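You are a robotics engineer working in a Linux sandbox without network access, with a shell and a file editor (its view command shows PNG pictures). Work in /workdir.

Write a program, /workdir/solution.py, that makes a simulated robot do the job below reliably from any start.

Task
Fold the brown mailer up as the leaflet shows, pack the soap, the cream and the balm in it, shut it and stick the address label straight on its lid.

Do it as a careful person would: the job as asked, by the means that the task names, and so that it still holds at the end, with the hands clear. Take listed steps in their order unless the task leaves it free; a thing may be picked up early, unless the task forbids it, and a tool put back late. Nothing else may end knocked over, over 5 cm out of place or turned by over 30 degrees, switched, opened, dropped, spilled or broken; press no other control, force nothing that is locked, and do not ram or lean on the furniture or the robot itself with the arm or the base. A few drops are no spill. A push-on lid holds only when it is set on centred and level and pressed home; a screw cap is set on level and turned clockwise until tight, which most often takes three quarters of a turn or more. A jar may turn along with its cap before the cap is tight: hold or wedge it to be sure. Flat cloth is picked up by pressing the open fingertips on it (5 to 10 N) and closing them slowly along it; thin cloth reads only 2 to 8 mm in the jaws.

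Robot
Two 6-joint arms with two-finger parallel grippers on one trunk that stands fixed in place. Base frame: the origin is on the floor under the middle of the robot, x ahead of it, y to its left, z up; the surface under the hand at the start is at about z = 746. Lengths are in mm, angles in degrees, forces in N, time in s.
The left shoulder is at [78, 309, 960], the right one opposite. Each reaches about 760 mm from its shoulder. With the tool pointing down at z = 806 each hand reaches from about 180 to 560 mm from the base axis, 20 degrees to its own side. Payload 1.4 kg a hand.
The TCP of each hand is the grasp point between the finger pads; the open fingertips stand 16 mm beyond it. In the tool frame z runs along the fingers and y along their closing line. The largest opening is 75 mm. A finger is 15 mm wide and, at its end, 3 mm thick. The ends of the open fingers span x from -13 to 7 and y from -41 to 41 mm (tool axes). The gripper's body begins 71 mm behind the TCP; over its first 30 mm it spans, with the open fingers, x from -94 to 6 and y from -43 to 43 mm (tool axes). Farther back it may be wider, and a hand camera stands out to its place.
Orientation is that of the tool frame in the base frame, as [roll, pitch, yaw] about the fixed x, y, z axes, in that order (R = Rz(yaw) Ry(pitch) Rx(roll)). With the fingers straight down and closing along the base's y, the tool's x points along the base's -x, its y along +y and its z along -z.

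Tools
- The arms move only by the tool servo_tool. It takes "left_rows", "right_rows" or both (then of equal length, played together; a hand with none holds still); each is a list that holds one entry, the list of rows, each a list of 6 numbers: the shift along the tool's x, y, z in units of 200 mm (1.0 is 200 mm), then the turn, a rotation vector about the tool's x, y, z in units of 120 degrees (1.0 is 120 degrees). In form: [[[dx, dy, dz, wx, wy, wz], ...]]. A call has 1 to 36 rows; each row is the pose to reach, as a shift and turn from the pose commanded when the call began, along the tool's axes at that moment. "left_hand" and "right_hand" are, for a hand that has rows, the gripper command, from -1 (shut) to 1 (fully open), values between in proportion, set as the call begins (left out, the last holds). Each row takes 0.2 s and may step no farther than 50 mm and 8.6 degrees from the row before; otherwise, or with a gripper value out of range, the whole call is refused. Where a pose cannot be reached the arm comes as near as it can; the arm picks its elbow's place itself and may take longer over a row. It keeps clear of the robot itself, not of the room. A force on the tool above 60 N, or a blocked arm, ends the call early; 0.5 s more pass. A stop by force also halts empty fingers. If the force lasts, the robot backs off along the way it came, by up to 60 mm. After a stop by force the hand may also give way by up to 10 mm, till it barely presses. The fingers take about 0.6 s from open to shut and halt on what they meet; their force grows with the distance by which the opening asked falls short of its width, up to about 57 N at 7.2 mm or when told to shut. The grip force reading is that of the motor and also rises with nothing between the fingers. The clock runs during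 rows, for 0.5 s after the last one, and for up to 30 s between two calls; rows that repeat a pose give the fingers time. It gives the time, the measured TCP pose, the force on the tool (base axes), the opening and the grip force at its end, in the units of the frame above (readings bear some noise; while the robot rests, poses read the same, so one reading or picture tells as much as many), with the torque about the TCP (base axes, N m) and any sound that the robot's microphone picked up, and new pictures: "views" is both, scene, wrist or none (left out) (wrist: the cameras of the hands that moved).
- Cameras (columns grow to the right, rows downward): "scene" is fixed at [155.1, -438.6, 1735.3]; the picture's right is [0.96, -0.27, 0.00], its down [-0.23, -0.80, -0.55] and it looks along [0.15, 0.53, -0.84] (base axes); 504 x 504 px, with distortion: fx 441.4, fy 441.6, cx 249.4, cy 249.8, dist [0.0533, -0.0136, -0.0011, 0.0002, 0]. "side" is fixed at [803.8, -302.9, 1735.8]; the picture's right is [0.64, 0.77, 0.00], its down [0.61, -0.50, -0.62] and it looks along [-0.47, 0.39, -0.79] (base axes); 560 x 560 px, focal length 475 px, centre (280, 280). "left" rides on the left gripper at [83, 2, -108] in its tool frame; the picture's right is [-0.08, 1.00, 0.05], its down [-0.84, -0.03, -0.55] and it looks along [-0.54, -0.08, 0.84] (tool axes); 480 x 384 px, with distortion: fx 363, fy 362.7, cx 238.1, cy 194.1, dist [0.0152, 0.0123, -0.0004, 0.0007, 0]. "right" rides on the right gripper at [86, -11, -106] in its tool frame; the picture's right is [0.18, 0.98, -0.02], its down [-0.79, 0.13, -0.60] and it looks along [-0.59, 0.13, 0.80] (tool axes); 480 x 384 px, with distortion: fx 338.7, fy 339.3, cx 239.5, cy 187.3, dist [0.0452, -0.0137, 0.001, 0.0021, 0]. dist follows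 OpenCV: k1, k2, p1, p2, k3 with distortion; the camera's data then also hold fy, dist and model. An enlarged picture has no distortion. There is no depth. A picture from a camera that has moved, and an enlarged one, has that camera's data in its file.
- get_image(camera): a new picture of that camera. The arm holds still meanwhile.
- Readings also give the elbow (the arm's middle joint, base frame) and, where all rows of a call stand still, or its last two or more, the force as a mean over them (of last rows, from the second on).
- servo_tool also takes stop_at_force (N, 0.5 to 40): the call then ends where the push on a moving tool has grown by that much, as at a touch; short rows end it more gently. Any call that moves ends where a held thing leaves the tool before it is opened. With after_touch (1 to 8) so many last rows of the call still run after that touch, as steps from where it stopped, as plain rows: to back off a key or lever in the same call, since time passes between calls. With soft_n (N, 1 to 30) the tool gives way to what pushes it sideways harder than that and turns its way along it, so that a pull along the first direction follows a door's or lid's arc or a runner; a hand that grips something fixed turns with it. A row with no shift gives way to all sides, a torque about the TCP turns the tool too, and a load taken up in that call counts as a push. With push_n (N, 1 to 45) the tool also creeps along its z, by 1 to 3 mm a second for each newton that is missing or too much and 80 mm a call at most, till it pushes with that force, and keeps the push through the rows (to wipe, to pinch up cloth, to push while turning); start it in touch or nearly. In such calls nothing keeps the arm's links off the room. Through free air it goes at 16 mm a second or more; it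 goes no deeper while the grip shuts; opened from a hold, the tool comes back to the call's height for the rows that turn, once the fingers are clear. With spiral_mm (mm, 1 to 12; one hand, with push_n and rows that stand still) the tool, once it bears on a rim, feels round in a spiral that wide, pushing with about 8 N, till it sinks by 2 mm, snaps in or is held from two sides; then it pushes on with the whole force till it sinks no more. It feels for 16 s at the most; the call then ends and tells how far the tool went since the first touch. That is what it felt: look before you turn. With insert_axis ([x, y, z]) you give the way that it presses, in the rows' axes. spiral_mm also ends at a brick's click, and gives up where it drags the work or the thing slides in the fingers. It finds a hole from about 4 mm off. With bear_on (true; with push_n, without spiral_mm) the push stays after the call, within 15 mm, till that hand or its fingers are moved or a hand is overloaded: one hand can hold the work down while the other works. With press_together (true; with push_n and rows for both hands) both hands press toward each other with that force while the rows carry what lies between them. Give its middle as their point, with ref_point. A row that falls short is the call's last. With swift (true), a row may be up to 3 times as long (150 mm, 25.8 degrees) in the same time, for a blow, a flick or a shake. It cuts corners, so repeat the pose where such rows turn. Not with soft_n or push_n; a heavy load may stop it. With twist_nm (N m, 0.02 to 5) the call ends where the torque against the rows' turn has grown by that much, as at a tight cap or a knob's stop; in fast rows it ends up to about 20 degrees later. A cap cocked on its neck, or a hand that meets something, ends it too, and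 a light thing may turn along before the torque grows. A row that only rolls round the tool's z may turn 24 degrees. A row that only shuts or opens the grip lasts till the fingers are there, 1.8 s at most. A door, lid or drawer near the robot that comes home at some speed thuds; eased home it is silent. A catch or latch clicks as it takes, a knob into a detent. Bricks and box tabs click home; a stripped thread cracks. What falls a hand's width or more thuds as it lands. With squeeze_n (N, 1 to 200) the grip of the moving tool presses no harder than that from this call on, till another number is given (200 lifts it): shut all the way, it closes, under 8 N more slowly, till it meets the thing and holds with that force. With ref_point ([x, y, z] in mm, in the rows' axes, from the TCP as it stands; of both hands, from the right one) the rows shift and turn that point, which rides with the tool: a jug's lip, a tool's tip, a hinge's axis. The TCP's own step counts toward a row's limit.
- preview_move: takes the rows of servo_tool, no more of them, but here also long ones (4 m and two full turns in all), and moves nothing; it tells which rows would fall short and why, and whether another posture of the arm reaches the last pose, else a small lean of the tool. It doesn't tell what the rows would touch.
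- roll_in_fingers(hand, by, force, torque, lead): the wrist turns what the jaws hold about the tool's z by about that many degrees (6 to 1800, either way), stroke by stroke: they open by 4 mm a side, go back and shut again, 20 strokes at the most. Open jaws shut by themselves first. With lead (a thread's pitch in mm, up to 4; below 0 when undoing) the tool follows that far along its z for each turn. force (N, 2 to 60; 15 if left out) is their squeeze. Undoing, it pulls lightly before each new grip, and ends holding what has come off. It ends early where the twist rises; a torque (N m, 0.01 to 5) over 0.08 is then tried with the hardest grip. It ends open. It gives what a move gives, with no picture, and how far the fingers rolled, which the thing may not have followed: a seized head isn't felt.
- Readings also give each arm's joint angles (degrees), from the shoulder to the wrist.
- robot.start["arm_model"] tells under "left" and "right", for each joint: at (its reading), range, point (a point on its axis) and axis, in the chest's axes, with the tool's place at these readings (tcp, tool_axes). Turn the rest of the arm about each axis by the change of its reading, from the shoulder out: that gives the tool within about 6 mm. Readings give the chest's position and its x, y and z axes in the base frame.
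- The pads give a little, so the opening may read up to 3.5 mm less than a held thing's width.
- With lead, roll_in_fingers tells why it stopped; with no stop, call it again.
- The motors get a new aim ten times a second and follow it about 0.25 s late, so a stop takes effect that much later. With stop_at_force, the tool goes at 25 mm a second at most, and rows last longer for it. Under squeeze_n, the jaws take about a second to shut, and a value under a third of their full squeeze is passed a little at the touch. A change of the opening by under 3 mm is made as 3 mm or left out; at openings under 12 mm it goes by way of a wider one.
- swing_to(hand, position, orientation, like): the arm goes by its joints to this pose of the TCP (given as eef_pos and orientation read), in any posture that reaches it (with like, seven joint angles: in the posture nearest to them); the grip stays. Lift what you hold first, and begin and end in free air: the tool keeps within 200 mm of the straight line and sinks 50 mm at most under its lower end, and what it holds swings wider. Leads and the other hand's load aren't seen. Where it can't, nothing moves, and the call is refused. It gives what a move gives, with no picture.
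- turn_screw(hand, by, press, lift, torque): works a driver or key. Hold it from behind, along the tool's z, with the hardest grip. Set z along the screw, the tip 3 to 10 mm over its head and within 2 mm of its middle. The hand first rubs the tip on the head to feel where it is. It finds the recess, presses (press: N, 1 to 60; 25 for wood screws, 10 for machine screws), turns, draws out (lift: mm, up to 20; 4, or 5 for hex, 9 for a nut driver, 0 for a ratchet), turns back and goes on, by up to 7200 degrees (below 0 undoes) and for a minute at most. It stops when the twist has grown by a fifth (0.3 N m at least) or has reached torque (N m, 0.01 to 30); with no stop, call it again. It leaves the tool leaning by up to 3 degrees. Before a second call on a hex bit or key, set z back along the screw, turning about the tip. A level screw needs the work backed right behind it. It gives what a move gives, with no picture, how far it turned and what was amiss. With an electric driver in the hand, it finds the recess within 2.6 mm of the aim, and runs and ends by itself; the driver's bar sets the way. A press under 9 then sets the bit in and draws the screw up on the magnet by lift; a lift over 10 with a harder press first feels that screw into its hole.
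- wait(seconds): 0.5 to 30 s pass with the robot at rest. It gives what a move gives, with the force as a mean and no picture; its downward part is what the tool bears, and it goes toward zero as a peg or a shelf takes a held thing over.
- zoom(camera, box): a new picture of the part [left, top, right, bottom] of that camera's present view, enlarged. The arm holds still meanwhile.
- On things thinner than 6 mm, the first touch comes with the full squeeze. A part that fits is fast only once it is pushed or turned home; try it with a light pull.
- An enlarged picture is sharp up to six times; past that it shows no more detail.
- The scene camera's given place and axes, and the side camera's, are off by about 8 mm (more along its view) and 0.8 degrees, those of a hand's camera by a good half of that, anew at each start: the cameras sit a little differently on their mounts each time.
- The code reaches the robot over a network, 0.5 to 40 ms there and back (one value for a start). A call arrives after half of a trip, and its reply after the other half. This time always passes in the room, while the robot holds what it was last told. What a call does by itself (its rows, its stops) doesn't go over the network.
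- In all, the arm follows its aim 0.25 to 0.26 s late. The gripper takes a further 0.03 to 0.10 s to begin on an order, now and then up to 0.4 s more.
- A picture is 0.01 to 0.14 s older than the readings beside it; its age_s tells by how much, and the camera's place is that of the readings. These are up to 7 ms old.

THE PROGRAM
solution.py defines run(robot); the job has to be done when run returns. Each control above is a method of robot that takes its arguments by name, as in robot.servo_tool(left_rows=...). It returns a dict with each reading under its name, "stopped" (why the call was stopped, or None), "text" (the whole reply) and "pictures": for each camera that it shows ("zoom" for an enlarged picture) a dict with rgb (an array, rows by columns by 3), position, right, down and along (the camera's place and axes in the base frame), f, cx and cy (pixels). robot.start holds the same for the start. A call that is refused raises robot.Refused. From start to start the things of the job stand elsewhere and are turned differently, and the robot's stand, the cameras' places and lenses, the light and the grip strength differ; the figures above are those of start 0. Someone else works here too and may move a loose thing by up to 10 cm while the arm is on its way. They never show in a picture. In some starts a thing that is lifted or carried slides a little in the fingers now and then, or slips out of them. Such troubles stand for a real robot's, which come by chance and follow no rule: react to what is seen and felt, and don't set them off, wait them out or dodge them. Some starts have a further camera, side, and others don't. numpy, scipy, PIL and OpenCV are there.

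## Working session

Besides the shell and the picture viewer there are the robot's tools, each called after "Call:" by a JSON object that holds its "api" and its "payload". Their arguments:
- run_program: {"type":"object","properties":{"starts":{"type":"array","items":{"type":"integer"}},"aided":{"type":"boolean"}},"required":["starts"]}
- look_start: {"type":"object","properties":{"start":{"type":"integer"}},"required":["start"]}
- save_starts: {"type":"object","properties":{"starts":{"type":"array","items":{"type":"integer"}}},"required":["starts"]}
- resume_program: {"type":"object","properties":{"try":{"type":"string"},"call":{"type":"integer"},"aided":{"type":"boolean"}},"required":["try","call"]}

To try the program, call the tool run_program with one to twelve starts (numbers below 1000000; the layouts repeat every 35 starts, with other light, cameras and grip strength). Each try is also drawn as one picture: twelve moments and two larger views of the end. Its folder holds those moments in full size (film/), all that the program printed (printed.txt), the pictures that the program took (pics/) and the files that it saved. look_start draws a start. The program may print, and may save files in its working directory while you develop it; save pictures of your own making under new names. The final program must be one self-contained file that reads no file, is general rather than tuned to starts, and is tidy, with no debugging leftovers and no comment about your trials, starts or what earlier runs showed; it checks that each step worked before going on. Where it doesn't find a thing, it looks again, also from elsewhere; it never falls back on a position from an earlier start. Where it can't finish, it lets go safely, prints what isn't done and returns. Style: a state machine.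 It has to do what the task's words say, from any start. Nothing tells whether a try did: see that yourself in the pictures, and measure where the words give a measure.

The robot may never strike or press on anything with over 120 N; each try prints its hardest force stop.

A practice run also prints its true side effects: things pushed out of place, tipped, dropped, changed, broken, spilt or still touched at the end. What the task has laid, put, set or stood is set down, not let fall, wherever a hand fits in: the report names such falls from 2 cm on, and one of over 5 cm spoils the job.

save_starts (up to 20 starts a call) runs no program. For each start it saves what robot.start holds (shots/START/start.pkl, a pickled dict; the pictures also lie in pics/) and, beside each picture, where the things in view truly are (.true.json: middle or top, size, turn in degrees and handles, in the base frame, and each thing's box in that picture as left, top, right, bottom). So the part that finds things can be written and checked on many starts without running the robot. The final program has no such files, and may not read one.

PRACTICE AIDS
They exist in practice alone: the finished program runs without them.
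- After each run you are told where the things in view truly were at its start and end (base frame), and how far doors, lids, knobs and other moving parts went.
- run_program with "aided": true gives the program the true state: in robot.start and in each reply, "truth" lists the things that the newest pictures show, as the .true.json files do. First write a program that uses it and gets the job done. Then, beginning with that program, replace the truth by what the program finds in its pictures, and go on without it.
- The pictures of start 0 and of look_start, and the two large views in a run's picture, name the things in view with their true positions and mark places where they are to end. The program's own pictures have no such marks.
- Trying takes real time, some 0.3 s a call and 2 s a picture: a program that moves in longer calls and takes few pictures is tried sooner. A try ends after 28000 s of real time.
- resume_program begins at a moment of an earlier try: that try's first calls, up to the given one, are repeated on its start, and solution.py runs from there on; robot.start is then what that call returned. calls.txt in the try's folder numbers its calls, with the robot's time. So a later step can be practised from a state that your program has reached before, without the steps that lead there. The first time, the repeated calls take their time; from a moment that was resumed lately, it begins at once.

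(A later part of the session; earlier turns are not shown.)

```bash
cd /workdir && for d in runs/077_start1{40,43,60,62,68}; do grep  "cream \[\|balm \[" $d/notes.txt | grep -v found | cut -c1-330; done; grep -n "def main" -A42 runs/079_start117/solution.py 2>/dev/null | cut -c1-230 | tail -44; ls runs/079_start117
```

```text
[99 136s] cream [94.0, 29.0, 18.0] (open 0.4) 29.5:-0.1 29.1:0.3(up0 t0 0.3) 28.8:-0.3 28.4:0.4(up26 t0 0.4) 28.1:0.2 27.7:-0.3 27.4:-0.3crack
[132 180s] balm [71.0, 22.0, 19.0] (open -0.1) 23.3:0.4(up0 t0 0.4) 22.9:0.1 22.6:0.4(up0 t0 0.4) 22.2:0.1 21.9:0.6(up0 t0 0.4) 21.5:0.6(up26 t0 0.6) 21.2:0.7 20.8:0.1crack
[125 166s] cream [102.0, 31.0, 18.0] (open -0.2) 30.5:-0.8 30.2:1.7(up22 t0 1.7) 29.8:2.1 29.5:2.4 29.1:2.8 28.8:2.8 28.4:3.2 28.1:3.5 27.7:3.9 27.4:4.2 27.0:4.6 26.7:4.9 26.3:5.3 26.0:5.3 25.6:5.7 25.3:6.0 24.9:6.4 24.6:6.5 24.2:6.9 23.9:7.2 23.5:7.6 23.2:7.6
[193 247s] balm [75.0, 24.0, 18.0] (open 0.3) 24.3:-0.3 23.9:0.1 23.6:0.4(up0 t0 0.4) 23.2:3.0(up0 t0 -0.0) 22.9:1.1(up0 t0 0.6) 22.5:2.9(up0 t0 -0.1) 22.2:2.9(up0 t0 0.5) 21.8:3.3(up0 t0 0.1) 21.5:0.4(up0 t0 0.4) 21.1:-0.3 20.8:0.0 20.4:0.1 20.1:0.4(up0 t0 0.4) 19.7:-0.3 19.4:0.0 19.0:0.4(up0 t0 0.4) 18.7:-0.3 18.3:0.1 18.0:0.1
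[136 183s] cream [104.0, 32.0, 18.0] (open -0.2) 31.7:0.5(up0 t0 0.5) 31.4:-0.4 31.0:0.2 30.7:-0.5 30.3:-0.1 30.0:0.2 29.6:-0.5 29.3:-0.2 28.9:0.2 28.6:-0.4 28.2:-0.0 27.9:0.3(up0 t0 0.3) 27.5:0.3(up0 t0 0.3) 27.2:-0.3 26.8:-0.2 26.5:0.1 26.1:0.3(up0 t0 0.3) 25.8:-0.5 25.4:-0.3 25.1:-0.1 24.7:0.1 24.4:0.2
[192 247s] balm [71.0, 22.0, 19.0] (open -0.2) 23.3:0.4(up0 t0 0.4) 22.9:-0.3 22.6:0.0 22.2:0.4(up0 t0 0.4) 21.9:0.2 21.5:0.6(up23 t0 0.6) 21.2:0.9 20.8:1.1 20.5:1.1 20.1:1.5 19.8:1.8 19.4:2.0 19.1:2.2 18.7:2.6 18.4:2.7 18.0:3.1 17.7:3.4 17.3:3.8 17.0:4.1 16.6:4.4 16.3:4.7 15.9:5.1
[139 175s] cream [96.0, 29.0, 17.0] (open -0.1) 28.9:0.5(up0 t0 0.5) 28.6:0.0 28.2:0.4(up0 t0 0.4) 27.9:0.1 27.5:0.5(up0 t0 0.4) 27.2:2.9(up0 t0 0.4) 26.8:-0.2 26.5:0.1 26.1:0.5(up0 t0 0.5) 25.8:0.0 25.4:1.1(up0 t0 0.5) 25.1:-0.5 24.7:-0.1 24.4:0.2 24.0:0.5(up0 t0 -0.3) 23.7:-0.5 23.3:-0.1 23.0:0.0 22.6:0.2 22.3:0.4(up0 t0 0.4) 
[217 265s] balm [73.0, 23.0, 17.0] (open -0.2) 23.9:0.3(up0 t0 0.3) 23.6:-0.4 23.2:-0.0 22.9:0.3(up0 t0 0.3) 22.5:-0.1 22.2:0.3(up0 t0 0.2) 21.8:-0.2 21.5:0.1 21.1:-0.4 20.8:0.1 20.4:0.5(up0 t0 0.5) 20.1:-0.1 19.7:0.5(up0 t0 0.5) 19.4:0.6(up0 t0 -0.2) 19.0:1.3(up0 t0 0.3) 18.7:0.3(up0 t0 -0.2) 18.3:2.4(up0 t0 -0.0) 18.0:2.7(up0 
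[133 183s] cream [91.0, 28.0, 19.0] (open -0.1) 26.6:0.1 26.3:0.4(up0 t0 0.4) 25.9:-0.5 25.6:-0.2 25.2:0.2 24.9:-0.3 24.5:0.1 24.2:0.4(up0 t0 0.4) 23.8:-0.3 23.5:0.0 23.1:0.4(up0 t0 0.4) 22.8:-0.4 22.4:-0.0 22.1:0.3(up0 t0 0.3) 21.7:-0.1 21.4:0.2 21.0:-0.5 20.7:-0.2 20.3:0.2 20.0:-0.6 19.6:-0.2 19.3:0.1
[181 239s] balm [71.0, 22.0, 17.0] (open 0.1) 22.3:-0.2 21.9:0.2 21.6:0.3(up28 t0 0.3) 21.2:0.7 20.9:1.0 20.5:1.4 20.2:1.4 19.8:1.8 19.5:2.1 19.1:2.2 18.8:2.5 18.4:2.9 18.1:3.0 17.7:3.4 17.4:2.0 17.0:2.4 16.7:2.5 16.3:2.9 16.0:3.2 15.6:2.8crack
3017:def main(robot):
3018-    job=revive(Job,robot); arm=job.arms['left']; plain=job.rig.grip
3019-    class Stop_(Exception): pass
3020-    def R():
3021-        s='%.1f%s'%(arm.opening,job.rig.heard); job.rig.heard=''; return s
3022-    for f,to in ((1,0),(1,15),(4,0),(7,0)):
3023-        plain('left',75,3,squeeze_n=200); t0=DEV['clock']; out=[]; home=arm.goal
3024-        for i in range(4):
3025-            job.rig.play({'left':[shifted(home,3*(i%2==0)*EZ)]},{'left':to} if i==0 else None,None,**({'squeeze_n':f} if i==0 else {})); out.append('%.1fs:'%(DEV['clock']-t0)+R())
3026-        note('speed',f,to,*out)
3027-    plain('left',0,3,squeeze_n=200)
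3028-    def grip(hand,width,rows=3,**o):
3029-        if o.get('squeeze_n')!=GENTLE: return plain(hand,width,rows,**o)
3030-        w0=arm.opening; out=[]; w={'cream':30.9,'balm':22.9}[DEV['nm']]
3031-        plain(hand,w+6,2,squeeze_n=2)
3032-        for i in range(20):
3033-            plain(hand,w+2.2,2); a=arm.opening-w; plain(hand,w-1,3,squeeze_n=2); out.append('%.1f>'%a+R()); w=max(arm.opening,w-0.3); plain(hand,w+6,2)
3034-        note(DEV['nm'],'step',*out); out=[]
3035-        for i in range(20):
3036-            plain(hand,w+1.2,2); a=arm.opening-w; plain(hand,0,3,squeeze_n=2); out.append('%.1f>'%a+R()); w=arm.opening; plain(hand,w+5,2)
3037-        note(DEV['nm'],'near',*out)
3038-        plain(hand,w0,3,squeeze_n=200); job.lift_off(hand,50); raise Stop_()
3039-    job.rig.grip=grip
3040-    for name in ('cream','balm'):
3041-        job.find_cartons([name],job.around(job.obstacles[name],260))
3042-        DEV['nm']=name
3043-        try: job.pick(name)
3044-        except Stop_: pass
calls.txt
film
film.png
log.pkl
notes.txt
pics
printed.txt
solution.py
```

```bash
cd /workdir && ls -t exp | head -12; for f in e19 e20 e21; do echo "== $f"; cut -c1-250 exp/$f.py | head -36; done
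```

```text
squeeze3.py
job.py
part.py
re.py
squeeze2.py
squeeze.py
s.py
p.py
a.py
e21.py
e20.py
e19.py
== e19
class Thing:
    def __init__(s,place,half): s.place,s.half=place,half
def main(robot):
    job=revive(Labeller,robot); rig=job.rig; true_obstacles(job); rig.heard=''; true_look(job)
    P=W()@placed(374,-398,9,75); job.label=Thing(P,vec(57,38,0))
    job.obstacles['feeder']=(P@frame(p=(30,0,-40)),vec(56,58,36))
    job.stick_label(); rig.call('wait',seconds=10); note(lab(),lab('brown mailer'),tr('lid')); shots(job,apply(job.place,(0,0,60)))
    checkpoint(job,'label stuck')
== e20
def main(robot):
    job=revive(Labeller,robot); rig=job.rig; true_obstacles(job); rig.heard=''; true_look(job)
    del job.obstacles['goods']
    for n,p,h in (('soap',(579,367,-118,15),(39,22.5,9)),('cream',(484,358,49,15.5),(52,16,9.5)),('balm',(420,368,-140,15.5),(37.5,11.5,9.5))): job.obstacles[n]=Block(W()@placed(*p),vec(*h))
    P=W()@placed(374,-398,9,75); job.label=Block(P,vec(57,38,0))
    job.obstacles['feeder']=(P@frame(p=(30,0,-40)),vec(56,58,36)); job.obstacles['cloth']=(placed(400,-700,0),vec(400,230,72))
    job.take_side('right'); job.carry('right',placed(390,-30,40)); job.let_go('right'); job.park('right'); true_look(job)
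    for n,z in (('cream',3),('balm',3),('soap',22)): job.pack(n,z); rig.picture('left')
    job.park('left'); shots(job,apply(job.place,(0,0,40)))
    true_look(job); job.take_side('right'); job.carry('right',placed(390,-30,0)); true_look(job); note(lab('soap'),lab('cream'),lab('balm'))
    checkpoint(job,'packed')
    job.turn_wing('left'); true_look(job); job.pinch_wing('left'); true_look(job); checkpoint(job,'left wing')
    job.take_side('left'); job.let_go('right'); true_look(job)
    job.turn_wing('right'); true_look(job); job.pinch_wing('right'); true_look(job); checkpoint(job,'wings')
    job.break_tuck('right'); true_look(job); checkpoint(job,'tuck')
    job.shut_lid('right'); job.angles.update(lid=90,tuck=90); true_look(job); job.park('left'); checkpoint(job,'shut')
    if job.angles['lid']>85: job.stick_label(); true_look(job); note(lab(),lab('brown mailer'),tr('lid'))
== e21
def main(robot):
    job=revive(Labeller,robot); rig=job.rig
    job.park(*HANDS)
    if not job.find_blank(): note('NO BLANK'); return
    x,y=job.place[:2,3]
    job.obstacles={'r':Block(placed(400,y-530,0),vec(400,300,80)),'l':Block(placed(400,y+530,0),vec(400,300,30)),'b':Block(placed(x+400,y,0),vec(110,400,230))}
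    for h in HANDS:
        job.calibrate(h); s=SIGN[h]
        for p,way,d in (((420,s*420,0),(-.2,0,1),430),((330,s*420,0),(0,0,1),400),((520,s*400,0),(-.4,0,1),400),((x+300,y,0),(-1,s*.3,1.2),450)):
            try: job.go(h,job.lookout(h,vec(*p),vec(*way),d)); rig.picture(h)
            except Failure as e: note(e)
        job.park(h)
    for c in rig.fixed:
        rig.picture(c)
        for s in (1,-1): rig.close_up(c,vec(430,s*410,30)+200*np.r_[np.eye(3)[:2],-np.eye(3)[:2]])
    checkpoint(job,'surveyed')
```

```bash
cd /workdir && for d in runs/095_* runs/096_*; do echo "== $d"; grep -h "cream\|balm" $d/notes.txt | grep -v "found\|CHECK" | cut -c1-420 | head -8; done; grep -n "def main" -A30 runs/095_start117/solution.py | cut -c1-250 | tail -31
```

```text
== runs/095_start117
[79 113s] still lies balm 0.00
[79 113s] F the balm has been moved
[87 123s] still lies cream 0.93
[88 125s] cream w 31.3
[158 238s] cream good 18.2:1.1*** 15.3:1.1*** 11.3:-0.5 20.9:1.2 17.4:-0.6 14.1:0.1*** 12.3:-0.5*** 20.8:1.1crack 17.3:-0.6 15.0:0.8 11.4:-0.5 20.9:-0.3 17.7:7.5 14.4:0.1 11.3:0.1 20.3:0.6 17.3:1.2 14.3:0.1 12.3:0.9*** 20.4:-0.6
[176 276s] cream bad 18.8:0.1 16.3:0.1 13.2:0.3 19.4:-0.1 16.5:0.4 13.4:0.6 19.3:0.1 16.3:0.1 13.2:0.1
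== runs/095_start206
[79 111s] still lies balm 0.94
[80 113s] balm w 23.1
[122 198s] balm good 17.3:-0.4* 15.1:3.0crack 11.6:0.1 20.6:0.8 17.6:0.2 14.6:0.1 11.6:0.6 20.6:0.2 17.6:0.5 14.6:0.3 11.6:0.4 20.6:0.2 17.6:0.3 14.6:0.1 11.6:0.1 20.6:0.3 17.6:0.2 14.6:0.0 11.7:0.2 20.6:0.1
[176 270s] balm bad 18.6:0.1*** 15.6:0.2*** 12.7:0.1* 18.7:0.1* 15.7:0.2* 13.6:0.1*** 19.6:0.0*** 15.8:0.1 13.6:0.1***
[183 281s] still lies cream 0.95
[184 283s] cream w 32.0
[230 373s] cream good 17.6:0.3** 14.3:3.6crack 11.3:-0.4 20.8:0.5 17.3:0.3 14.3:-0.4 11.8:0.5 20.3:0.5 17.3:0.1 14.3:0.1 11.3:-0.3* 20.7:0.4 17.3:-0.3 14.7:-0.2 11.6:0.4 20.3:0.3 17.3:-0.5 14.9:0.2 11.3:0.0 20.4:0.1
[248 411s] cream bad 19.4:0.0 16.4:0.0 13.4:0.0 19.4:0.0 16.4:0.0 13.4:0.0 19.4:0.0 16.4:0.0 13.4:0.2
== runs/095_start210
[89 130s] still lies balm 0.96
[90 131s] balm w 22.1
[132 217s] balm good 17.5:0.1* 14.6:2.9 11.6:0.1 20.6:0.9crack 17.6:0.8 14.6:0.1 11.6:0.2 20.7:0.5 17.5:0.2 14.7:0.1 11.7:0.5 20.6:0.4 17.6:0.1 14.6:0.1 11.6:0.3 20.6:0.3 17.6:0.1 14.6:0.1 11.6:0.1 20.6:0.3
[186 290s] balm bad 19.6:0.0*** 15.7:0.3 13.7:0.1*** 19.7:0.1*** 15.8:0.1 13.5:0.2 18.6:0.2*** 16.6:0.1*** 13.6:0.1***
[193 301s] still lies cream 0.96
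[194 303s] cream w 28.7
[252 406s] cream good 17.4:3.7crack 14.4:0.1 11.4:-0.5 20.9:-0.2 17.5:0.8 15.2:0.7*** 11.4:0.6 20.3:0.5 17.3:0.3 14.4:0.1 11.4:0.1 20.3:0.3 17.4:-0.5 14.9:0.2 11.3:0.1 21.3:0.1*** 18.3:0.4*** 14.4:-0.5 12.0:-0.2 20.5:0.1
[270 445s] cream bad 19.2:0.1 16.4:-0.1 13.5:0.1 19.2:0.1 16.3:0.3 13.3:0.2 19.3:0.1 16.3:0.0 13.4:-0.1
== runs/096_start117
[79 111s] still lies balm 0.96
[80 113s] balm w 22.8
[112 202s] balm good 14.4:34.9/4 F14>22.4/6 18.5:38.9/4 F14>26.4/0 16.5:36.7/3 F15>23.3/0 17.3:37.7/4 F16>21.9/5 14.9:35.4/3 F15>21.2/11 13.8:34.3/3crack F15>19.6/4 18.7:36.7/4 F15>19.9/1 12.1:30.3/6 F14>19.7/2
[119 214s] still lies cream 0.94
[120 216s] cream w 31.1
[152 304s] cream good 14.1:43.2/5 F15>30.3/5 19.1:47.8/4 F15>29.6/8 16.2:45.2/5 F16>29.4/5 17.2:45.9/4 F16>29.6/12 15.3:44.0/4 F16>28.6/6 13.3:41.8/2 F15>29.1/3 17.7:46.8/5 F14>29.9/0 12.9:41.7/4 F15>28.9/5
== runs/096_start206
[79 110s] still lies balm 0.95
[80 111s] balm w 23.2
[112 199s] balm good 14.1:35.0/4 F16>22.8/9 18.6:39.4/3 F15>23.3/2 16.2:37.1/4 F17>22.2/11 16.9:37.8/3 F15>22.4/6 15.1:36.0/4 F14>22.7/2 13.4:34.3/4 F15>21.8/6 17.5:36.0/4 F15>21.6/12 12.3:33.4/4 F15>21.5/11
[119 210s] still lies cream 0.96
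[120 211s] cream w 31.9
[152 298s] cream good 13.5:43.0/3 F15>30.7/6 18.7:48.2/4 F15>30.5/9 16.5:43.4/4 F16>30.8/5 17.9:46.6/3 F15>31.1/6 15.0:44.3/2 F16>29.6/17 13.3:40.6/4 F15>29.2/11 17.9:47.4/4 F14>30.8/0 12.9:42.2/3 F15>28.1/10
== runs/096_start210
[89 128s] still lies balm 0.94
[90 129s] balm w 22.1
[122 215s] balm good 14.6:34.2/3 F12>21.8/5 18.6:35.5/2 F13>21.4/12 15.9:35.6/3 F13>25.2/0 16.9:36.5/3 F14>21.2/5 15.0:30.9/3 F13>21.4/3 13.3:29.2/3 F12>18.6/18crack 18.1:34.8/3 F12>18.2/13 12.9:28.9/3 F12>17.6/4
[129 227s] still lies cream 0.96
[130 228s] cream w 28.7
[162 315s] cream good 14.6:41.0/3 F13>27.9/3 19.1:45.4/3 F13>27.6/8 16.5:42.8/3 F12>27.7/8 17.7:44.1/3 F14>28.2/3 15.2:41.6/4 F13>27.3/10 13.5:39.8/3 F13>27.6/7 17.7:43.9/2 F16>28.3/4 12.4:38.6/3 F13>27.2/9
3364:def main(robot):
3365-    job=revive(Job,robot); job.state_survey(); arm=job.arms['left']; plain=job.rig.grip; call=job.rig.call
3366-    class Stop_(Exception): pass
3367-    last={}
3368-    def spy(tool,**a):
3369-        r=call(tool,**a); last.update(r); return r
3370-    job.rig.call=spy
3371-    def R():
3372-        s='%.1f/%.0f%s'%(arm.opening,last['left_grip_force'],job.rig.heard); job.rig.heard=''; return s
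3373-    def grip(hand,width,rows=3,**o):
3374-        if o.get('squeeze_n')!=4: return plain(hand,width,rows,**o)
3375-        w0=arm.opening; out=[]; ln=2*job.goods[DEV['nm']].half[0]; w={'cream':(ln+.8)/3.26-.3,'balm':(ln-.7)/3.2}[DEV['nm']]
3376-        w+=.3*(DEV['nm']=='cream'); off={'cream':.6,'balm':.3}[DEV['nm']]; note(DEV['nm'],'w %.1f'%w)
3377-        for name,gaps in (('good',[17.7,14.7,11.7,20.7]*5),('bad',[19.1,16.1,13.1]*3)):
3378-            out=[]
3379-            for g in gaps:
3380-                aim=w+g
3381-                for k in range(4):
3382-                    plain(hand,aim,2,squeeze_n=200); miss=arm.opening-w-g
3383-                    if abs(miss)<0.45: break
3384-                    if k<3: plain(hand,aim+5,1); aim-=0.5*miss
3385-                a=arm.opening-w; plain(hand,0,7,squeeze_n=4); out.append('%.1f:%.1f%s'%(a,w-off-arm.opening,job.rig.heard)+'*'*k); job.rig.heard=''
3386-                w=min(w,arm.opening+off+0.1)
3387-            note(DEV['nm'],name,*out)
3388-        plain(hand,w0,3,squeeze_n=200); job.lift_off(hand,50); raise Stop_()
3389-    job.rig.grip=grip
3390-    for name in ('balm','cream'):
3391-        for _ in range(2):
3392-            job.find_cartons([name],job.around(job.goods[name],260)+job.beside('left'))
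3393-            DEV['nm']=name
3394-            try: job.pick(name)
```

```bash
cd /workdir && cat > tools/dent.py <<'E'
import glob,pickle,sys,numpy as np
rows=[]
for d in sorted(glob.glob('runs/0[89][0-9]_*')+glob.glob('runs/1[0-9][0-9]_*')):
    if int(d[5:8]) in (94,95,96,97) or int(d[5:8])<int(sys.argv[1]): continue
    try: L=pickle.load(open(d+'/log.pkl','rb'))
    except Exception: continue
    notes=open(d+'/notes.txt').read().split('\n'); by={e['n']:e for e in L}; size={}
    for e in L:
        for t in e['reply'].get('truth') or []:
            if t['name'] in('cream','balm','soap') and t['name'] not in size: size[t['name']]=t['size']
    for l in notes:
        for n in ('cream','balm'):
            if '] gripped '+n in l and n in size:
                k=int(l[1:].split()[0]); a,b=by[k-1]['reply'],by[k]['reply']; s=sorted(size[n][:2])
                w={'cream':(s[1]+.8)/3.26,'balm':(s[1]-.7)/3.2}[n]; w=np.clip(w,s[0]-.5,s[0]+.5)
                o,f=a['left_grip_width'],b['left_grip_width']
                if 10<f<o-3: rows.append(((o-w)%3,w-f,d[5:8]+d[-4:],n,w,o,'crack' in str(b.get('heard')),b['left_grip_force']))
for r in sorted(rows): print('%.1f %5.1f %s %s w%.1f o%.1f %s f%.0f'%(r[:6]+('CRACK'*r[6],r[7])))
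E
python3 tools/dent.py 80 | awk '{printf "%s%s", $0, (NR%3?" | ":"\n")}'
```

```text
0.0   0.0 093t212 balm w23.5 o41.5  f5 | 0.1   0.8 080t180 cream w30.9 o49.0  f7 | 0.2   0.2 080t179 balm w20.7 o38.9  f3
0.3   0.0 089t198 balm w20.7 o39.0  f5 | 0.3   0.2 098t227 balm w22.3 o40.6  f7 | 0.3  -0.1 098t220 balm w21.7 o40.0  f6
0.4  -0.2 098t231 balm w20.5 o38.9  f4 | 0.4  -0.1 082t185 balm w21.7 o40.1  f6 | 0.5   2.2 098t225 balm w23.5 o42.0  f5
0.5  -0.1 093t214 balm w20.7 o39.2  f3 | 0.5  -0.2 089t196 balm w20.5 o39.0  f4 | 0.5   0.7 080t183 cream w29.4 o47.9  f6
0.6   0.4 082t190 balm w23.5 o42.1  f7 | 0.6   0.0 089t202 balm w22.5 o41.1  f6 | 0.6   0.0 098t226 balm w20.5 o39.1  f2
0.6   0.7 089t197 cream w29.5 o45.1  f8 | 0.7  -0.1 098t228 balm w22.5 o41.2  f2 | 0.7  -0.1 093t208 balm w22.6 o41.3  f3
0.8   2.5 082t184 cream w30.9 o46.7  f6 | 0.8  -0.3 098t222 balm w22.6 o41.4  f3 | 0.9   0.2 080t181 balm w21.0 o39.9  f7
0.9   0.3 082t192 balm w22.3 o41.2  f8 | 1.0   0.0 093t215 balm w23.5 o42.5  f7 | 1.0   3.4 089t206 balm w23.2 o42.2 CRACK f5
1.0   4.3 098t221 cream w31.5 o47.5 CRACK f6 | 1.0   0.9 093t208 cream w29.4 o45.4  f6 | 1.0  -0.1 089t201 balm w22.0 o41.0  f8
1.0   1.4 093t216 cream w32.5 o48.5  f5 | 1.1   0.1 080t180 balm w23.5 o42.6  f7 | 1.1   1.5 082t194 cream w30.3 o46.4  f7
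1.1   1.3 093t218 cream w29.4 o45.5  f7 | 1.1   5.6 098t225 cream w29.4 o45.5 CRACK f7 | 1.1   0.6 093t217 balm w22.0 o41.1  f5
1.1   3.0 093t210 balm w22.0 o41.1 CRACK f3 | 1.1   0.6 089t198 cream w32.5 o48.6  f7 | 1.2   1.2 098t221 balm w22.0 o41.2  f5
1.3   0.3 093t218 balm w20.7 o40.0  f4 | 1.4   0.6 093t215 cream w30.9 o47.3  f7 | 1.4  -0.2 080t183 balm w20.7 o40.1  f6
1.4   0.9 098t229 cream w30.3 o46.7  f3 | 1.4   3.8 080t179 cream w30.0 o46.4  f6 | 1.4   3.0 082t188 balm w22.0 o41.4  f4
1.4   3.4 098t229 balm w22.0 o41.4 CRACK f4 | 1.5   0.1 080t176 balm w20.5 o40.0  f6 | 1.5  -0.0 089t200 balm w22.0 o41.5  f7
1.5   0.5 082t184 balm w22.0 o41.5  f5 | 1.5   2.1 098t223 balm w22.0 o41.5  f4 | 1.6   0.7 093t211 balm w20.5 o40.1  f4
1.6   2.6 082t194 balm w22.0 o41.6  f3 | 1.6   1.2 089t204 cream w28.5 o45.1  f5 | 1.7  -0.1 098t224 cream w29.5 o46.2  f5
1.7  -0.1 089t197 balm w22.6 o42.3  f7 | 1.7   2.7 093t219 balm w22.0 o41.7  f6 | 1.8   0.6 089t200 cream w30.5 o47.3  f6
1.8   0.8 098t222 cream w31.5 o48.3  f7 | 1.8   0.9 082t185 cream w28.8 o45.6  f7 | 1.8   0.9 080t182 cream w28.5 o45.3  f7
1.9   1.1 082t192 cream w31.5 o48.4  f7 | 1.9   1.3 093t210 cream w29.1 o46.0  f5 | 1.9   1.2 093t217 cream w28.5 o45.4  f5
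1.9   1.3 098t231 cream w27.9 o44.8  f6 | 2.0   1.2 093t219 cream w30.9 o47.9  f5 | 2.1   1.2 093t211 cream w31.2 o48.3  f4
2.1   1.0 082t190 cream w29.4 o46.5  f5 | 2.1   0.6 089t202 cream w28.2 o45.3  f6 | 2.2   1.0 093t212 cream w30.3 o47.5  f5
2.2   1.2 093t214 cream w30.0 o47.2  f3 | 2.2   0.7 089t201 cream w28.2 o45.4  f5 | 2.3   0.8 098t226 cream w30.0 o47.3  f5
2.3   1.1 098t227 cream w31.5 o48.8  f6 | 2.3   2.2 098t224 balm w22.6 o42.9  f3 | 2.3   1.0 089t196 cream w27.9 o45.2  f5
2.4   1.0 082t188 cream w31.2 o48.6  f4 | 2.4   0.8 082t193 cream w31.5 o48.9  f4 | 2.4   0.6 089t204 balm w22.6 o40.0  f5
2.4   2.3 082t185 cream w28.8 o46.2  f6 | 2.5   0.9 089t206 cream w32.1 o49.6  f3 | 2.5   0.5 080t176 cream w31.2 o48.7  f4
2.5   1.0 080t181 cream w32.5 o50.0  f4 | 2.7   0.7 098t228 cream w31.5 o49.2  f4 | 2.8   0.8 098t223 cream w31.2 o49.0  f3
2.8   0.7 089t207 cream w30.0 o47.8  f3 | 2.8   0.2 089t207 balm w20.1 o37.9  f7 | 2.8   0.5 098t220 cream w28.8 o46.6  f4
2.9   0.3 093t216 balm w21.0 o38.9  f5 | 2.9  -0.2 080t182 balm w22.0 o39.9  f7 | 
```

```bash
cd /workdir && grep -n "def main" -A26 runs/077_start117/solution.py | cut -c1-220 | tail -26; cat > /tmp/g.py <<'E'
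import pickle,sys,re
d,a,b=sys.argv[1],int(sys.argv[2]),int(sys.argv[3])
L=pickle.load(open('runs/'+d+'/log.pkl','rb'))
print(' '.join('%d:%.1f/%.0f%s'%(e['n'],e['reply']['left_grip_width'],e['reply']['left_grip_force'],e['reply'].get('heard') or '') for e in L if a<=e['n']<=b and 'left_grip_width' in e['reply']))
E
python3 /tmp/g.py 077_start117 78 120; python3 /tmp/g.py 077_start140 80 132; sed -n 84,90p runs/077_start117/calls.txt | cut -c1-200
```

```text
3018-    job=revive(Job,robot); arm=job.arms['left']; plain=job.rig.grip
3019-    job.state_survey(); checkpoint(job,'surveyed')
3020-    class Stop_(Exception): pass
3021-    def grip(hand,width,rows=3,**o):
3022-        if o.get('squeeze_n')!=GENTLE: return plain(hand,width,rows,**o)
3023-        w0=arm.opening; out=[]; home=arm.goal; lifted=False
3024-        cmd=DEV['w']+0.5; z0=(thing(DEV['nm']) or {}).get('centre',[0,0,0])[2]
3025-        for i in range(22):
3026-            plain(hand,cmd+3.5,1); a=arm.opening-cmd-3.5
3027-            job.rig.heard=''
3028-            plain(hand,cmd,1); short=arm.opening-cmd; s='%.1f:%.1f'%(cmd,short)
3029-            if short>0.25 and not lifted:
3030-                job.rig.line(hand,[shifted(home,25*EZ)],60); t=thing(DEV['nm'])
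3031-                dz=t['centre'][2]-z0 if t else -1; s+='(up%.0f t%s %.1f)'%(dz,t and t.get('tilt'),arm.opening-cmd); lifted=dz>15
3032-                job.rig.line(hand,[home],60)
3033-            if i==0: s='(open %.1f) '%a+s
3034-            out.append(s+job.rig.heard)
3035-            if job.rig.heard: break
3036-            cmd-=0.35
3037-        note(DEV['nm'],(thing(DEV['nm']) or {}).get('size'),*out)
3038-        plain(hand,w0,3); job.lift_off(hand,50); raise Stop_()
3039-    job.rig.grip=grip
3040-    for name in CARTONS:
3041-        job.find_cartons([name],job.around(job.obstacles[name],260))
3042-        DEV['w']=2*job.obstacles[name].half[1]
3043-        DEV['nm']=next((t['name'] for t in DEV['truth'] or [] if name in t['name']),name)
78:49.3/0 79:35.4/0 80:31.5/0 81:34.3/0 82:31.5/0 83:31.5/0 84:31.5/0 85:34.3/0 86:30.4/1 87:33.5/0 88:29.9/0crack 89:49.0/0 90:49.0/0 91:49.0/0 92:0.0/44 94:41.8/0 95:27.9/0 96:23.8/0 97:26.9/0 98:23.8/0 99:26.9/0 100:23.0/0 101:26.0/0 102:23.1/1 103:26.2/0 104:21.6/8 105:25.7/0 106:22.6/0 107:22.6/0 108:22.6/0 109:25.7/0 110:21.9/2 111:25.0/0 112:21.8/4 113:21.8/5 114:21.8/4 115:24.8/0 116:21.8/5 117:24.8/0 118:21.8/6 119:24.7/0 120:19.0/46crack
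80:47.4/0 81:33.4/0 82:29.4/0 83:32.4/0 84:29.4/0 85:29.4/0 86:29.4/0 87:32.4/0 88:28.5/1 89:31.5/0 90:28.8/1 91:28.8/1 92:28.8/1 93:31.7/0 94:28.3/3 95:31.3/0 96:27.4/11 97:30.4/0 98:27.1/0crack 99:27.1/0 100:47.1/0 101:47.1/0 102:47.1/0 103:0.0/38 105:0.0/38 107:40.7/0 108:26.7/0 109:23.7/0 110:23.7/0 111:23.7/1 112:26.9/0 113:23.0/1 114:26.0/1 115:23.0/0 116:23.0/0 117:23.0/1 118:26.2/0 119:22.3/1 120:25.3/0 121:22.5/1 122:22.3/0 123:22.3/0 124:25.3/0 125:22.1/3 126:22.1/4 127:22.1/4 128:25.1/0 129:21.9/5 130:24.8/0 131:20.9/0crack 132:20.9/0
84 120.0 s servo_tool
85 121.2 s servo_tool
86 122.0 s servo_tool
87 122.7 s servo_tool
88 123.9 s servo_tool
89 125.3 s servo_tool
90 126.2 s servo_tool
```

```bash
cd /workdir && python3 /tmp/g.py 077_start143 76 125; python3 /tmp/g.py 077_start168 138 182;  python3 /tmp/g.py 077_start160 140 192; echo; python3 /tmp/g.py 079_start117 76 125;  python3 /tmp/g.py 079_start117 225 240
```

```text
76:0.0/45 78:47.8/0 79:33.8/0 80:29.7/51 81:29.7/51 82:33.5/0 83:31.9/15 84:31.9/16 85:31.9/15 86:31.9/16 87:31.9/15 88:31.9/15 89:31.9/17 90:31.9/17 91:31.9/17 92:31.9/17 93:31.6/22 94:32.4/5 95:31.6/24 96:32.4/5 97:31.6/30 98:31.3/56 99:31.6/31 100:32.1/9 101:31.6/32 102:32.1/8 103:31.6/32 104:31.9/13 105:31.6/32 106:31.9/14 107:31.6/33 108:31.6/18 109:31.3/34 110:31.6/18 111:31.3/45 112:31.6/19 113:31.3/44 114:31.6/25 115:31.3/45 116:31.6/24 117:31.1/55 118:31.3/25 119:31.1/56 120:31.3/30 121:31.1/56 122:31.3/30 123:31.1/56 124:31.3/36 125:30.8/57
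139:40.0/0 140:25.9/0 141:22.1/1 142:25.1/0 143:22.1/0 144:25.1/0 145:21.9/4 146:21.9/4 147:21.9/4 148:25.1/0 149:21.9/6 150:24.8/0 151:21.9/6 152:24.8/0 153:21.9/8 154:23.8/0 155:21.6/10 156:21.6/10 157:21.6/10 158:21.6/11 159:21.6/10 160:21.6/10 161:21.3/15 162:21.3/15 163:21.3/17 164:21.3/16 165:21.3/22 166:21.9/4 167:21.1/24 168:21.9/5 169:21.1/24 170:18.9/44 171:19.4/15 172:20.5/0 173:19.4/17 174:19.4/17 175:19.2/21 176:20.0/4 177:19.2/24 178:20.0/5 179:19.2/24 180:18.6/56 181:18.4/18crack 182:40.5/0
140:0.0/45 142:40.6/0 143:26.6/0 144:23.7/0 145:23.7/0 146:23.7/0 147:26.6/0 148:22.6/0 149:25.6/0 150:22.6/0 151:25.6/0 152:22.6/0 153:22.6/0 154:22.6/0 155:25.6/0 156:22.1/3 157:25.1/0 158:22.1/5 159:22.1/5 160:22.1/6 161:25.0/0 162:22.1/6 163:25.0/0 164:21.9/7 165:23.8/0 166:21.6/16 167:24.6/0 168:21.6/17 169:21.6/17 170:21.6/17 171:21.6/16 172:21.4/23 173:22.4/0 174:21.3/26 175:22.2/0 176:21.3/26 177:22.2/0 178:21.1/32 179:22.1/4 180:21.1/36 181:21.4/22 182:21.1/33 183:21.0/57 184:21.1/36 185:21.8/10 186:21.1/37 187:21.8/15 188:21.0/55 189:21.6/16 190:21.0/55 191:21.4/21 192:21.0/56

76:75.0/0 77:64.9/0 78:53.0/0 79:41.0/0 80:29.1/0 81:75.0/0 82:60.0/0 83:47.9/0 84:36.0/0 85:24.0/0 86:75.0/0 87:62.9/0 88:50.8/0 89:38.9/0 90:27.0/0 91:75.0/0 92:66.0/0 93:54.1/0 94:42.0/0 95:29.9/0 96:0.0/44 97:0.0/44 99:49.1/0 100:36.0/0 101:32.1/0 102:29.1/6 103:36.0/0 104:32.1/0 105:29.8/0crack 106:36.7/0 107:32.6/0 108:28.7/0 109:35.7/0 110:31.6/0 111:27.7/0 112:35.7/0 113:32.6/0 114:26.7/0 115:35.7/0 116:29.8/0 117:28.7/0 118:34.7/0 119:31.6/0 120:27.7/0 121:34.7/0 122:31.6/0 123:25.7/0 124:34.7/0 125:28.7/0
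226:41.3/0 227:28.2/0 228:24.3/0 229:21.9/0crack 230:29.1/0 231:25.0/0 232:21.9/0 233:28.1/0 234:24.0/0 235:21.1/0 236:28.1/0 237:24.0/0 238:20.1/0 239:28.1/0 240:24.0/0
```

```bash
cd /workdir && sed -i "s/,b\['left_grip_force'\]))/,b['left_grip_force'],b['clock']-a['clock']))/; s/^for r in sorted(rows): .*/for r in sorted(rows,key=lambda r:r[int(sys.argv[2])]): print('%.1f %4.1f %s %s%s t%.1f'%(r[0],r[1],r[2][4:],r[3][0],'C'*r[6],r[8]))/" tools/dent.py && python3 tools/dent.py 89 8 | awk '{printf "%s%s", $0, (NR%7?" | ":"\n")}'; python3 - <<'E'
import pickle
L=pickle.load(open('/workdir/runs/098_start225/log.pkl','rb'))
for e in L:
    if e['n'] in (320,): print(e['reply']['text'][:1500])
E
```

```text
1.7 -0.1 224 c t3.3 | 1.4  0.9 229 c t3.4 | 2.3  1.0 196 c t3.5 | 0.6  0.7 197 c t3.5 | 0.3  0.0 198 b t3.5 | 1.6  1.2 204 c t3.5 | 2.5  0.9 206 c t3.5
2.8  0.7 207 c t3.5 | 1.0  0.9 208 c t3.5 | 0.7 -0.1 208 b t3.5 | 1.9  1.3 210 c t3.5 | 0.0  0.0 212 b t3.5 | 2.2  1.2 214 c t3.5 | 1.4  0.6 215 c t3.5
1.0  1.4 216 c t3.5 | 1.9  1.2 217 c t3.5 | 1.1  1.3 218 c t3.5 | 2.8  0.5 220 c t3.5 | 1.8  0.8 222 c t3.5 | 0.8 -0.3 222 b t3.5 | 0.5  2.2 225 b t3.5
2.3  0.8 226 c t3.5 | 0.6  0.0 226 b t3.5 | 2.3  1.1 227 c t3.5 | 2.7  0.7 228 c t3.5 | 0.7 -0.1 228 b t3.5 | 1.9  1.3 231 c t3.5 | 2.2  1.0 212 c t3.6
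1.1  0.6 198 c t3.6 | 1.8  0.6 200 c t3.6 | 2.2  0.7 201 c t3.6 | 2.1  0.6 202 c t3.6 | 2.4  0.6 204 b t3.6 | 2.1  1.2 211 c t3.6 | 0.5 -0.1 214 b t3.6
2.0  1.2 219 c t3.6 | 2.8  0.8 223 c t3.6 | 0.4 -0.2 231 b t3.6 | 0.6  0.0 202 b t3.7 | 1.0  0.0 215 b t3.7 | 2.9  0.3 216 b t3.7 | 1.1  0.6 217 b t3.7
1.3  0.3 218 b t3.7 | 0.3 -0.1 220 b t3.7 | 1.2  1.2 221 b t3.7 | 0.3  0.2 227 b t3.7 | 0.5 -0.2 196 b t3.7 | 1.5 -0.0 200 b t3.7 | 2.8  0.2 207 b t3.7
1.6  0.7 211 b t3.7 | 1.7  2.7 219 b t3.7 | 2.3  2.2 224 b t3.7 | 1.4  3.4 229 bC t3.7 | 1.7 -0.1 197 b t3.8 | 1.0 -0.1 201 b t3.8 | 1.0  3.4 206 bC t3.8
1.5  2.1 223 b t3.8 | 1.0  4.3 221 cC t3.8 | 1.1  3.0 210 bC t3.9 | 1.1  5.6 225 cC t4.0 | clock: 616.1
left_eef_pos: [554.5, 445.2, 782.3]
left_orientation: [177.3, 20.0, 147.2]
left_contact_force: [-1.9, -0.6, 0.6]
left_mean force: [-1.72, -0.41, 0.41]
left_torque: [0.01, -0.01, -0.03]
left_grip_width: 23.8
left_grip_force: 6.8
left_joint angles: [-17.1, 56.7, 0.0, 65.5, 42.5, 76.7, -47.6]
left_elbow: [290.2, 371.1, 1105.0]
right_eef_pos: [241.5, -430.6, 974.4]
right_orientation: [-179.8, 7.7, 144.7]
right_contact_force: [-0.1, 0.7, -0.5]
right_mean force: [-0.37, 0.7, -0.71]
right_torque: [-0.03, -0.03, 0.02]
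right_grip_width: 0.0
right_grip_force: 45.7
right_joint angles: [-35.5, -8.1, 0.0, 112.5, 67.8, 90.2, -0.3]
right_elbow: [45.9, -290.1, 1221.1]
left joints allow a turn about the tool's z of: [70.0, -170.0]
chest position: [-0.1, 0.0, 959.8]
chest axes: [[1.0, 0.0, 0.0], [0.0, 1.0, 0.0], [0.0, 0.0, 1.0]]
heard: crack
```

```bash
cd /workdir && cat > /tmp/g.py <<'E'
import pickle,sys,re
d,a,b=sys.argv[1],int(sys.argv[2]),int(sys.argv[3])
L=[e for e in pickle.load(open('runs/'+d+'/log.pkl','rb')) if 'left_grip_width' in e['reply']]
print(d,' '.join('%.1fs:%.1f/%.0f%s'%(e['reply']['clock']-p['reply']['clock'],e['reply']['left_grip_width'],e['reply']['left_grip_force'],e['reply'].get('heard') or '') for p,e in zip(L,L[1:]) if a<=e['n']<=b))
E
python3 /tmp/g.py 095_start210 89 112; python3 /tmp/g.py 095_start210 193 214;  python3 /tmp/g.py 095_start206 79 100; python3 /tmp/g.py 095_start206 183 204; python3 /tmp/g.py 095_start206 231 248;  python3 /tmp/g.py 095_start117 88 176; for d in runs/094_start{117,206} runs/097_*; do grep -h "cream\|balm" $d/notes.txt | grep -v "found\|CHECK\|still" | cut -c1-300 | head -5; done
```

```text
095_start210 1.5s:40.7/0 1.0s:40.7/0 0.7s:44.7/0 1.1s:39.6/0 3.2s:21.7/6 1.1s:36.7/0 3.0s:18.9/6 0.9s:30.9/0 2.8s:18.9/6 1.1s:39.9/0 3.5s:18.1/4crack 1.2s:36.1/0 3.1s:17.4/4 1.1s:32.4/0 3.0s:17.4/5 1.1s:29.4/0 2.8s:17.3/6 1.1s:38.4/0 3.4s:16.9/5 1.1s:34.8/0 3.1s:16.8/6 1.1s:31.9/0 3.0s:16.8/6
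095_start210 1.8s:46.1/0 0.9s:46.1/0 3.7s:24.4/6crack 1.1s:39.5/0 3.0s:24.4/6 0.9s:36.5/0 2.7s:25.0/2 1.2s:46.0/0 3.3s:24.7/4 1.2s:42.6/0 3.3s:23.7/6 1.1s:38.6/0 1.0s:43.6/0 0.9s:39.6/0 0.9s:44.6/0 1.2s:38.6/0 0.7s:43.6/0 1.1s:39.6/0 3.2s:23.1/5 0.9s:35.2/0 2.7s:22.6/5
095_start206 1.6s:41.4/0 0.9s:41.4/0 0.9s:45.4/0 1.0s:40.4/0 2.9s:23.2/3 1.1s:38.2/0 3.0s:19.8/5crack 1.1s:31.8/0 2.8s:19.8/6 1.1s:40.8/0 3.3s:19.1/4 1.2s:37.1/0 3.1s:19.0/5 1.1s:34.0/0 3.0s:19.0/6 1.1s:31.0/0 2.9s:18.5/4 1.2s:39.5/0 3.3s:18.4/5 1.1s:36.4/0 3.4s:18.0/5
095_start206 1.6s:48.6/0 0.9s:48.6/0 0.9s:54.6/0 1.2s:50.6/0 0.9s:55.6/0 1.1s:49.6/0 3.2s:31.1/3 1.1s:46.1/0 3.7s:27.6/6crack 0.9s:39.6/0 2.7s:28.1/2 1.2s:49.1/0 3.5s:27.2/5 1.1s:45.2/0 3.2s:27.0/6 1.1s:42.0/0 2.9s:27.5/2 1.2s:39.5/0 2.9s:26.6/5 1.1s:47.6/0 3.3s:26.2/6
095_start206 1.1s:45.4/0 3.3s:25.4/5 1.2s:42.4/0 3.1s:25.4/6 1.2s:39.4/0 2.9s:25.4/6 1.1s:45.4/0 3.4s:25.4/6 1.1s:42.4/0 3.1s:25.4/6 1.2s:39.4/0 2.7s:25.4/5 1.1s:45.4/0 3.2s:25.4/5 1.1s:42.4/0 3.1s:25.4/6 1.2s:39.4/0 2.9s:25.2/7
095_start117 1.6s:48.5/0 0.9s:48.5/0 0.9s:53.6/0 1.1s:49.5/0 1.0s:54.6/0 1.1s:48.5/0 0.9s:53.6/0 1.1s:49.5/0 3.4s:29.6/6 1.1s:45.6/0 0.7s:50.5/0 1.1s:44.5/0 1.0s:49.5/0 1.1s:44.5/0 0.9s:49.5/0 1.1s:45.6/0 3.0s:28.6/6 1.1s:40.6/0 2.5s:29.2/3 1.1s:50.2/0 3.6s:27.5/7 1.1s:45.6/0 2.9s:28.2/2 1.1s:43.4/0 0.7s:48.3/0 1.2s:42.3/0 0.9s:47.3/0 1.1s:43.4/0 0.9s:48.3/0 1.2s:42.3/0 2.9s:27.5/7 1.1s:39.4/0 0.9s:44.5/0 1.1s:40.5/0 1.0s:45.6/0 1.1s:39.4/0 0.7s:44.5/0 1.1s:40.5/0 2.7s:28.1/3 1.2s:49.0/0 3.1s:26.5/7crack 1.1s:44.5/0 3.1s:27.2/3 1.2s:42.2/0 2.7s:25.8/8 1.1s:37.9/0 2.8s:26.4/3 1.1s:47.4/0 3.3s:26.2/4 1.1s:44.2/0 3.7s:18.4/17 1.6s:33.5/0 2.9s:18.4/5 1.1s:30.4/0 2.7s:18.4/5 1.2s:39.4/0 3.1s:17.9/4 1.1s:35.9/0 3.1s:16.8/6 1.2s:31.8/0 2.9s:16.8/6 1.3s:28.7/0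 0.9s:33.8/0 1.1s:29.8/0 1.0s:34.9/0 1.1s:28.7/0 0.7s:33.8/0 1.1s:29.8/0 2.9s:16.0/5 1.2s:37.1/0 3.1s:16.7/3 1.1s:35.5/0 3.4s:16.0/6 1.1s:33.0/0 3.1s:16.0/6 1.1s:29.9/0 3.0s:15.8/6 1.1s:35.9/0 3.1s:16.0/7 1.1s:33.0/0 3.2s:15.5/5 1.1s:29.6/0 2.9s:15.0/5 1.1s:35.0/0 3.4s:15.0/5 1.1s:32.0/0 2.9s:15.0/6 1.1s:28.9/0 2.9s:15.0/7
[116 180s] balm limit w 22.8 22.4/6 22.4/5 21.4/8 21.9/3 21.8/4 21.2/9 21.8/2 20.7/10 20.9/7 20.9/6 21.9/0 21.2/2 20.7/7 21.8/0 21.8/0 21.8/0 21.2/3 22.3/0
[140 221s] balm then shut 20.2/11>20.1/4 21.9/0>19.9/5 20.9/0>19.2/6crack 21.2/0>19.2/6 21.2/0>18.5/3 20.6/0>17.9/4 21.8/0>17.0/4 19.0/0>16.5/4
[184 300s] cream limit w 30.9 30.6/3 29.6/5 29.9/3 29.1/6 28.2/6 30.3/0 29.6/2 29.6/0 28.4/5 28.4/6 29.6/1 29.6/0 29.6/0 29.1/2 29.9/0 29.9/0 29.9/0 29.9/0
[208 343s] cream then shut 29.9/0>28.1/6 30.1/0>27.4/7 27.9/3>27.9/3 28.7/0>20.7/0crack 29.8/0>21.1/3 27.4/0>18.4/5 27.5/0>17.9/4 29.9/0>17.7/4
[117 180s] balm limit w 23.1 23.2/4 22.9/5 21.5/2 22.6/0 21.6/0 21.6/0 21.6/0 21.7/0 22.7/0 22.7/0 21.7/0 20.9/6 21.8/0 22.0/0 22.0/0 21.0/6 22.0/0 21.4/2
[141 221s] balm then shut 21.1/4>21.1/4 21.4/1>19.4/4crack 19.8/1>19.2/5 22.2/0>19.1/5 22.1/0>19.1/5 21.1/0>18.6/4 21.6/0>18.2/6 22.3/0>17.9/6
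[186 301s] cream limit w 31.7 31.1/4 30.4/10 30.4/9 30.4/9 31.0/4 30.1/0crack 30.1/0 31.2/0 31.2/0 30.2/0 30.2/0 31.2/0 31.2/0 30.4/0 30.4/0 28.3/0 30.4/0 28.3/0
[210 344s] cream then shut 28.3/0>24.7/7 30.8/0>25.2/3 30.2/0>24.7/8 30.7/0>25.2/2 30.2/0>24.7/8 29.8/0>24.8/6 29.8/0>24.7/7 29.8/0>24.8/6
[80 112s] balm w 23.1
[91 128s] balm good 7 47.4 P12.0(15):43.0/5 P12.0(15):43.0/4 P11.3(15):43.0/5 P10.6(15):43.0/4 P9.9(14):43.0/4 P9.2(12):32.2/4 P9.2(11):23.2/5 P9.2(11):23.2/5 >23.0/4
[96 136s] balm good 7 47.0 P8.0(9):22.3/10 P8.0(9):22.3/10 >22.3/10
[105 151s] balm good 5 47.2 P9.0(12):37.2/3 P9.0(12):37.2/3 P8.3(12):37.1/3 P7.6(10):23.4/2 P7.6(10):20.6/6 P7.6(10):20.6/5 >20.6/5
[118 170s] balm good 3 47.6 P7.0(10):39.7/3 P7.0(10):39.7/2 P6.3(10):39.7/2 P5.6(9):39.7/3 P4.9(7):39.6/2 P4.2(6):39.5/2 P3.5(7):39.5/2 P2.8(2):25.1/0 P2.8(4):19.6/6crack P2.8(4):19.6/5 >19.6/6
[88 125s] balm w 22.1
[93 132s] balm good 7 45.5 P12.0(11):21.6/8 P12.0(11):21.6/8 >21.6/8
[98 140s] balm good 7 45.6 P8.0(7):21.7/7 P8.0(7):21.7/7 >21.7/7
[103 148s] balm good 5 45.6 P9.0(9):19.6/2 P9.0(9):19.8/3 >19.8/4
[108 156s] balm good 3 45.8 P7.0(7):18.5/5crack P7.0(7):18.5/5 >18.6/6
```

```bash
cd /workdir && for d in runs/094_start{140,210}; do grep -h "cream\|balm" $d/notes.txt | grep -v "found\|CHECK\|still" | grep limit | cut -c1-300 | head -5; done; grep -n "def grip(hand" -A16 runs/094_start117/solution.py | cut -c1-230; python3 /tmp/g.py 094_start206 149 166; python3 /tmp/g.py 094_start210 89 106;  python3 /tmp/g.py 094_start140 78 100
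```

```text
[118 187s] balm limit w 22.0 22.1/4 21.9/6 22.1/3 21.4/4 21.2/6 20.0/0crack 19.1/0 21.2/0 21.2/0 19.1/0 21.2/0 20.2/0 19.3/0 21.4/0 21.4/0 20.2/0 18.6/0 18.6/0
[187 310s] cream limit w 28.3 28.1/4 26.2/0crack 27.1/0 25.3/0 26.5/0 26.5/0 27.4/0 27.6/0 26.5/0 25.5/0 24.8/0 24.8/0 24.8/0 26.9/0 24.8/0 24.8/0 26.9/0 24.8/0
[125 194s] balm limit w 22.0 21.8/5 21.8/5 20.2/1 19.9/3 20.2/2 20.3/1 21.3/0 20.3/0 20.3/0 19.9/2 20.2/1 20.2/1 21.3/0 19.8/6 19.8/5 20.7/0 20.7/0 20.7/0
[194 313s] cream limit w 28.4 27.6/6 26.4/0crack 27.6/0 25.5/0 27.6/0 27.8/0 27.9/0 27.0/0 25.1/0 25.1/0 27.4/0 26.4/0 25.5/0 26.5/0 27.6/0 25.9/0 26.9/0 25.4/0
3373:    def grip(hand,width,rows=3,**o):
3374-        if o.get('squeeze_n')!=4: return plain(hand,width,rows,**o)
3375-        w0=arm.opening; out=[]; ln=2*job.goods[DEV['nm']].half[0]; w={'cream':(ln+.8)/3.26-.3,'balm':(ln-.7)/3.2}[DEV['nm']]
3376-        for i in range(18):
3377-            plain(hand,w-1.7,7,squeeze_n=4); out.append(R()); plain(hand,w+14+i%3*0.4,1,squeeze_n=200)
3378-        note(DEV['nm'],'limit w %.1f'%w,*out); out=[]
3379-        for i in range(8):
3380-            plain(hand,w-2.0,7,squeeze_n=4); a=R(); plain(hand,0,3,squeeze_n=4); out.append(a+'>'+R()); plain(hand,w+14,1,squeeze_n=200)
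3381-        note(DEV['nm'],'then shut',*out)
3382-        plain(hand,w0,3,squeeze_n=200); job.lift_off(hand,50); raise Stop_()
3383-    job.rig.grip=grip
3384-    for name in ('balm','cream'):
3385-        for _ in range(2):
3386-            job.find_cartons([name],job.around(job.goods[name],260)+job.beside('left'))
3387-            DEV['nm']=name
3388-            try: job.pick(name)
3389-            except Stop_: break
094_start206 1.6s:49.4/0 2.9s:31.1/4 1.0s:46.1/0 2.9s:30.4/10 0.9s:46.3/0 2.8s:30.4/9 0.9s:46.4/0 3.2s:30.4/9 0.9s:45.4/0 2.7s:31.0/4 1.0s:46.0/0 1.8s:30.1/0crack 1.3s:30.1/0 1.0s:46.1/0 2.7s:30.1/0 0.9s:46.1/0 2.8s:31.2/0 0.9s:46.2/0
094_start210 3.3s:21.8/5 1.0s:35.8/0 2.7s:21.8/5 1.0s:36.8/0 1.8s:20.0/1 1.6s:20.2/1 0.9s:37.2/0 2.7s:19.9/3 1.0s:35.9/0 2.7s:20.2/2 1.0s:36.1/0 2.7s:20.3/1 1.0s:37.3/0 2.7s:21.3/0 0.9s:36.3/0 2.8s:20.3/0 0.7s:36.3/0 2.7s:20.3/0
094_start140 2.4s:40.5/0 1.6s:40.5/0 3.2s:22.1/4 0.9s:36.1/0 2.6s:21.9/6 0.9s:35.9/0 2.8s:22.1/3 0.9s:37.0/0 2.8s:21.4/4 0.9s:36.3/0 2.8s:21.2/6 0.9s:36.1/0 2.2s:16.6/34crack 0.7s:20.0/0 1.0s:37.0/0 2.7s:19.1/0 1.0s:36.1/0 2.7s:21.2/0 1.0s:36.1/0 2.7s:21.2/0 1.0s:37.0/0
```

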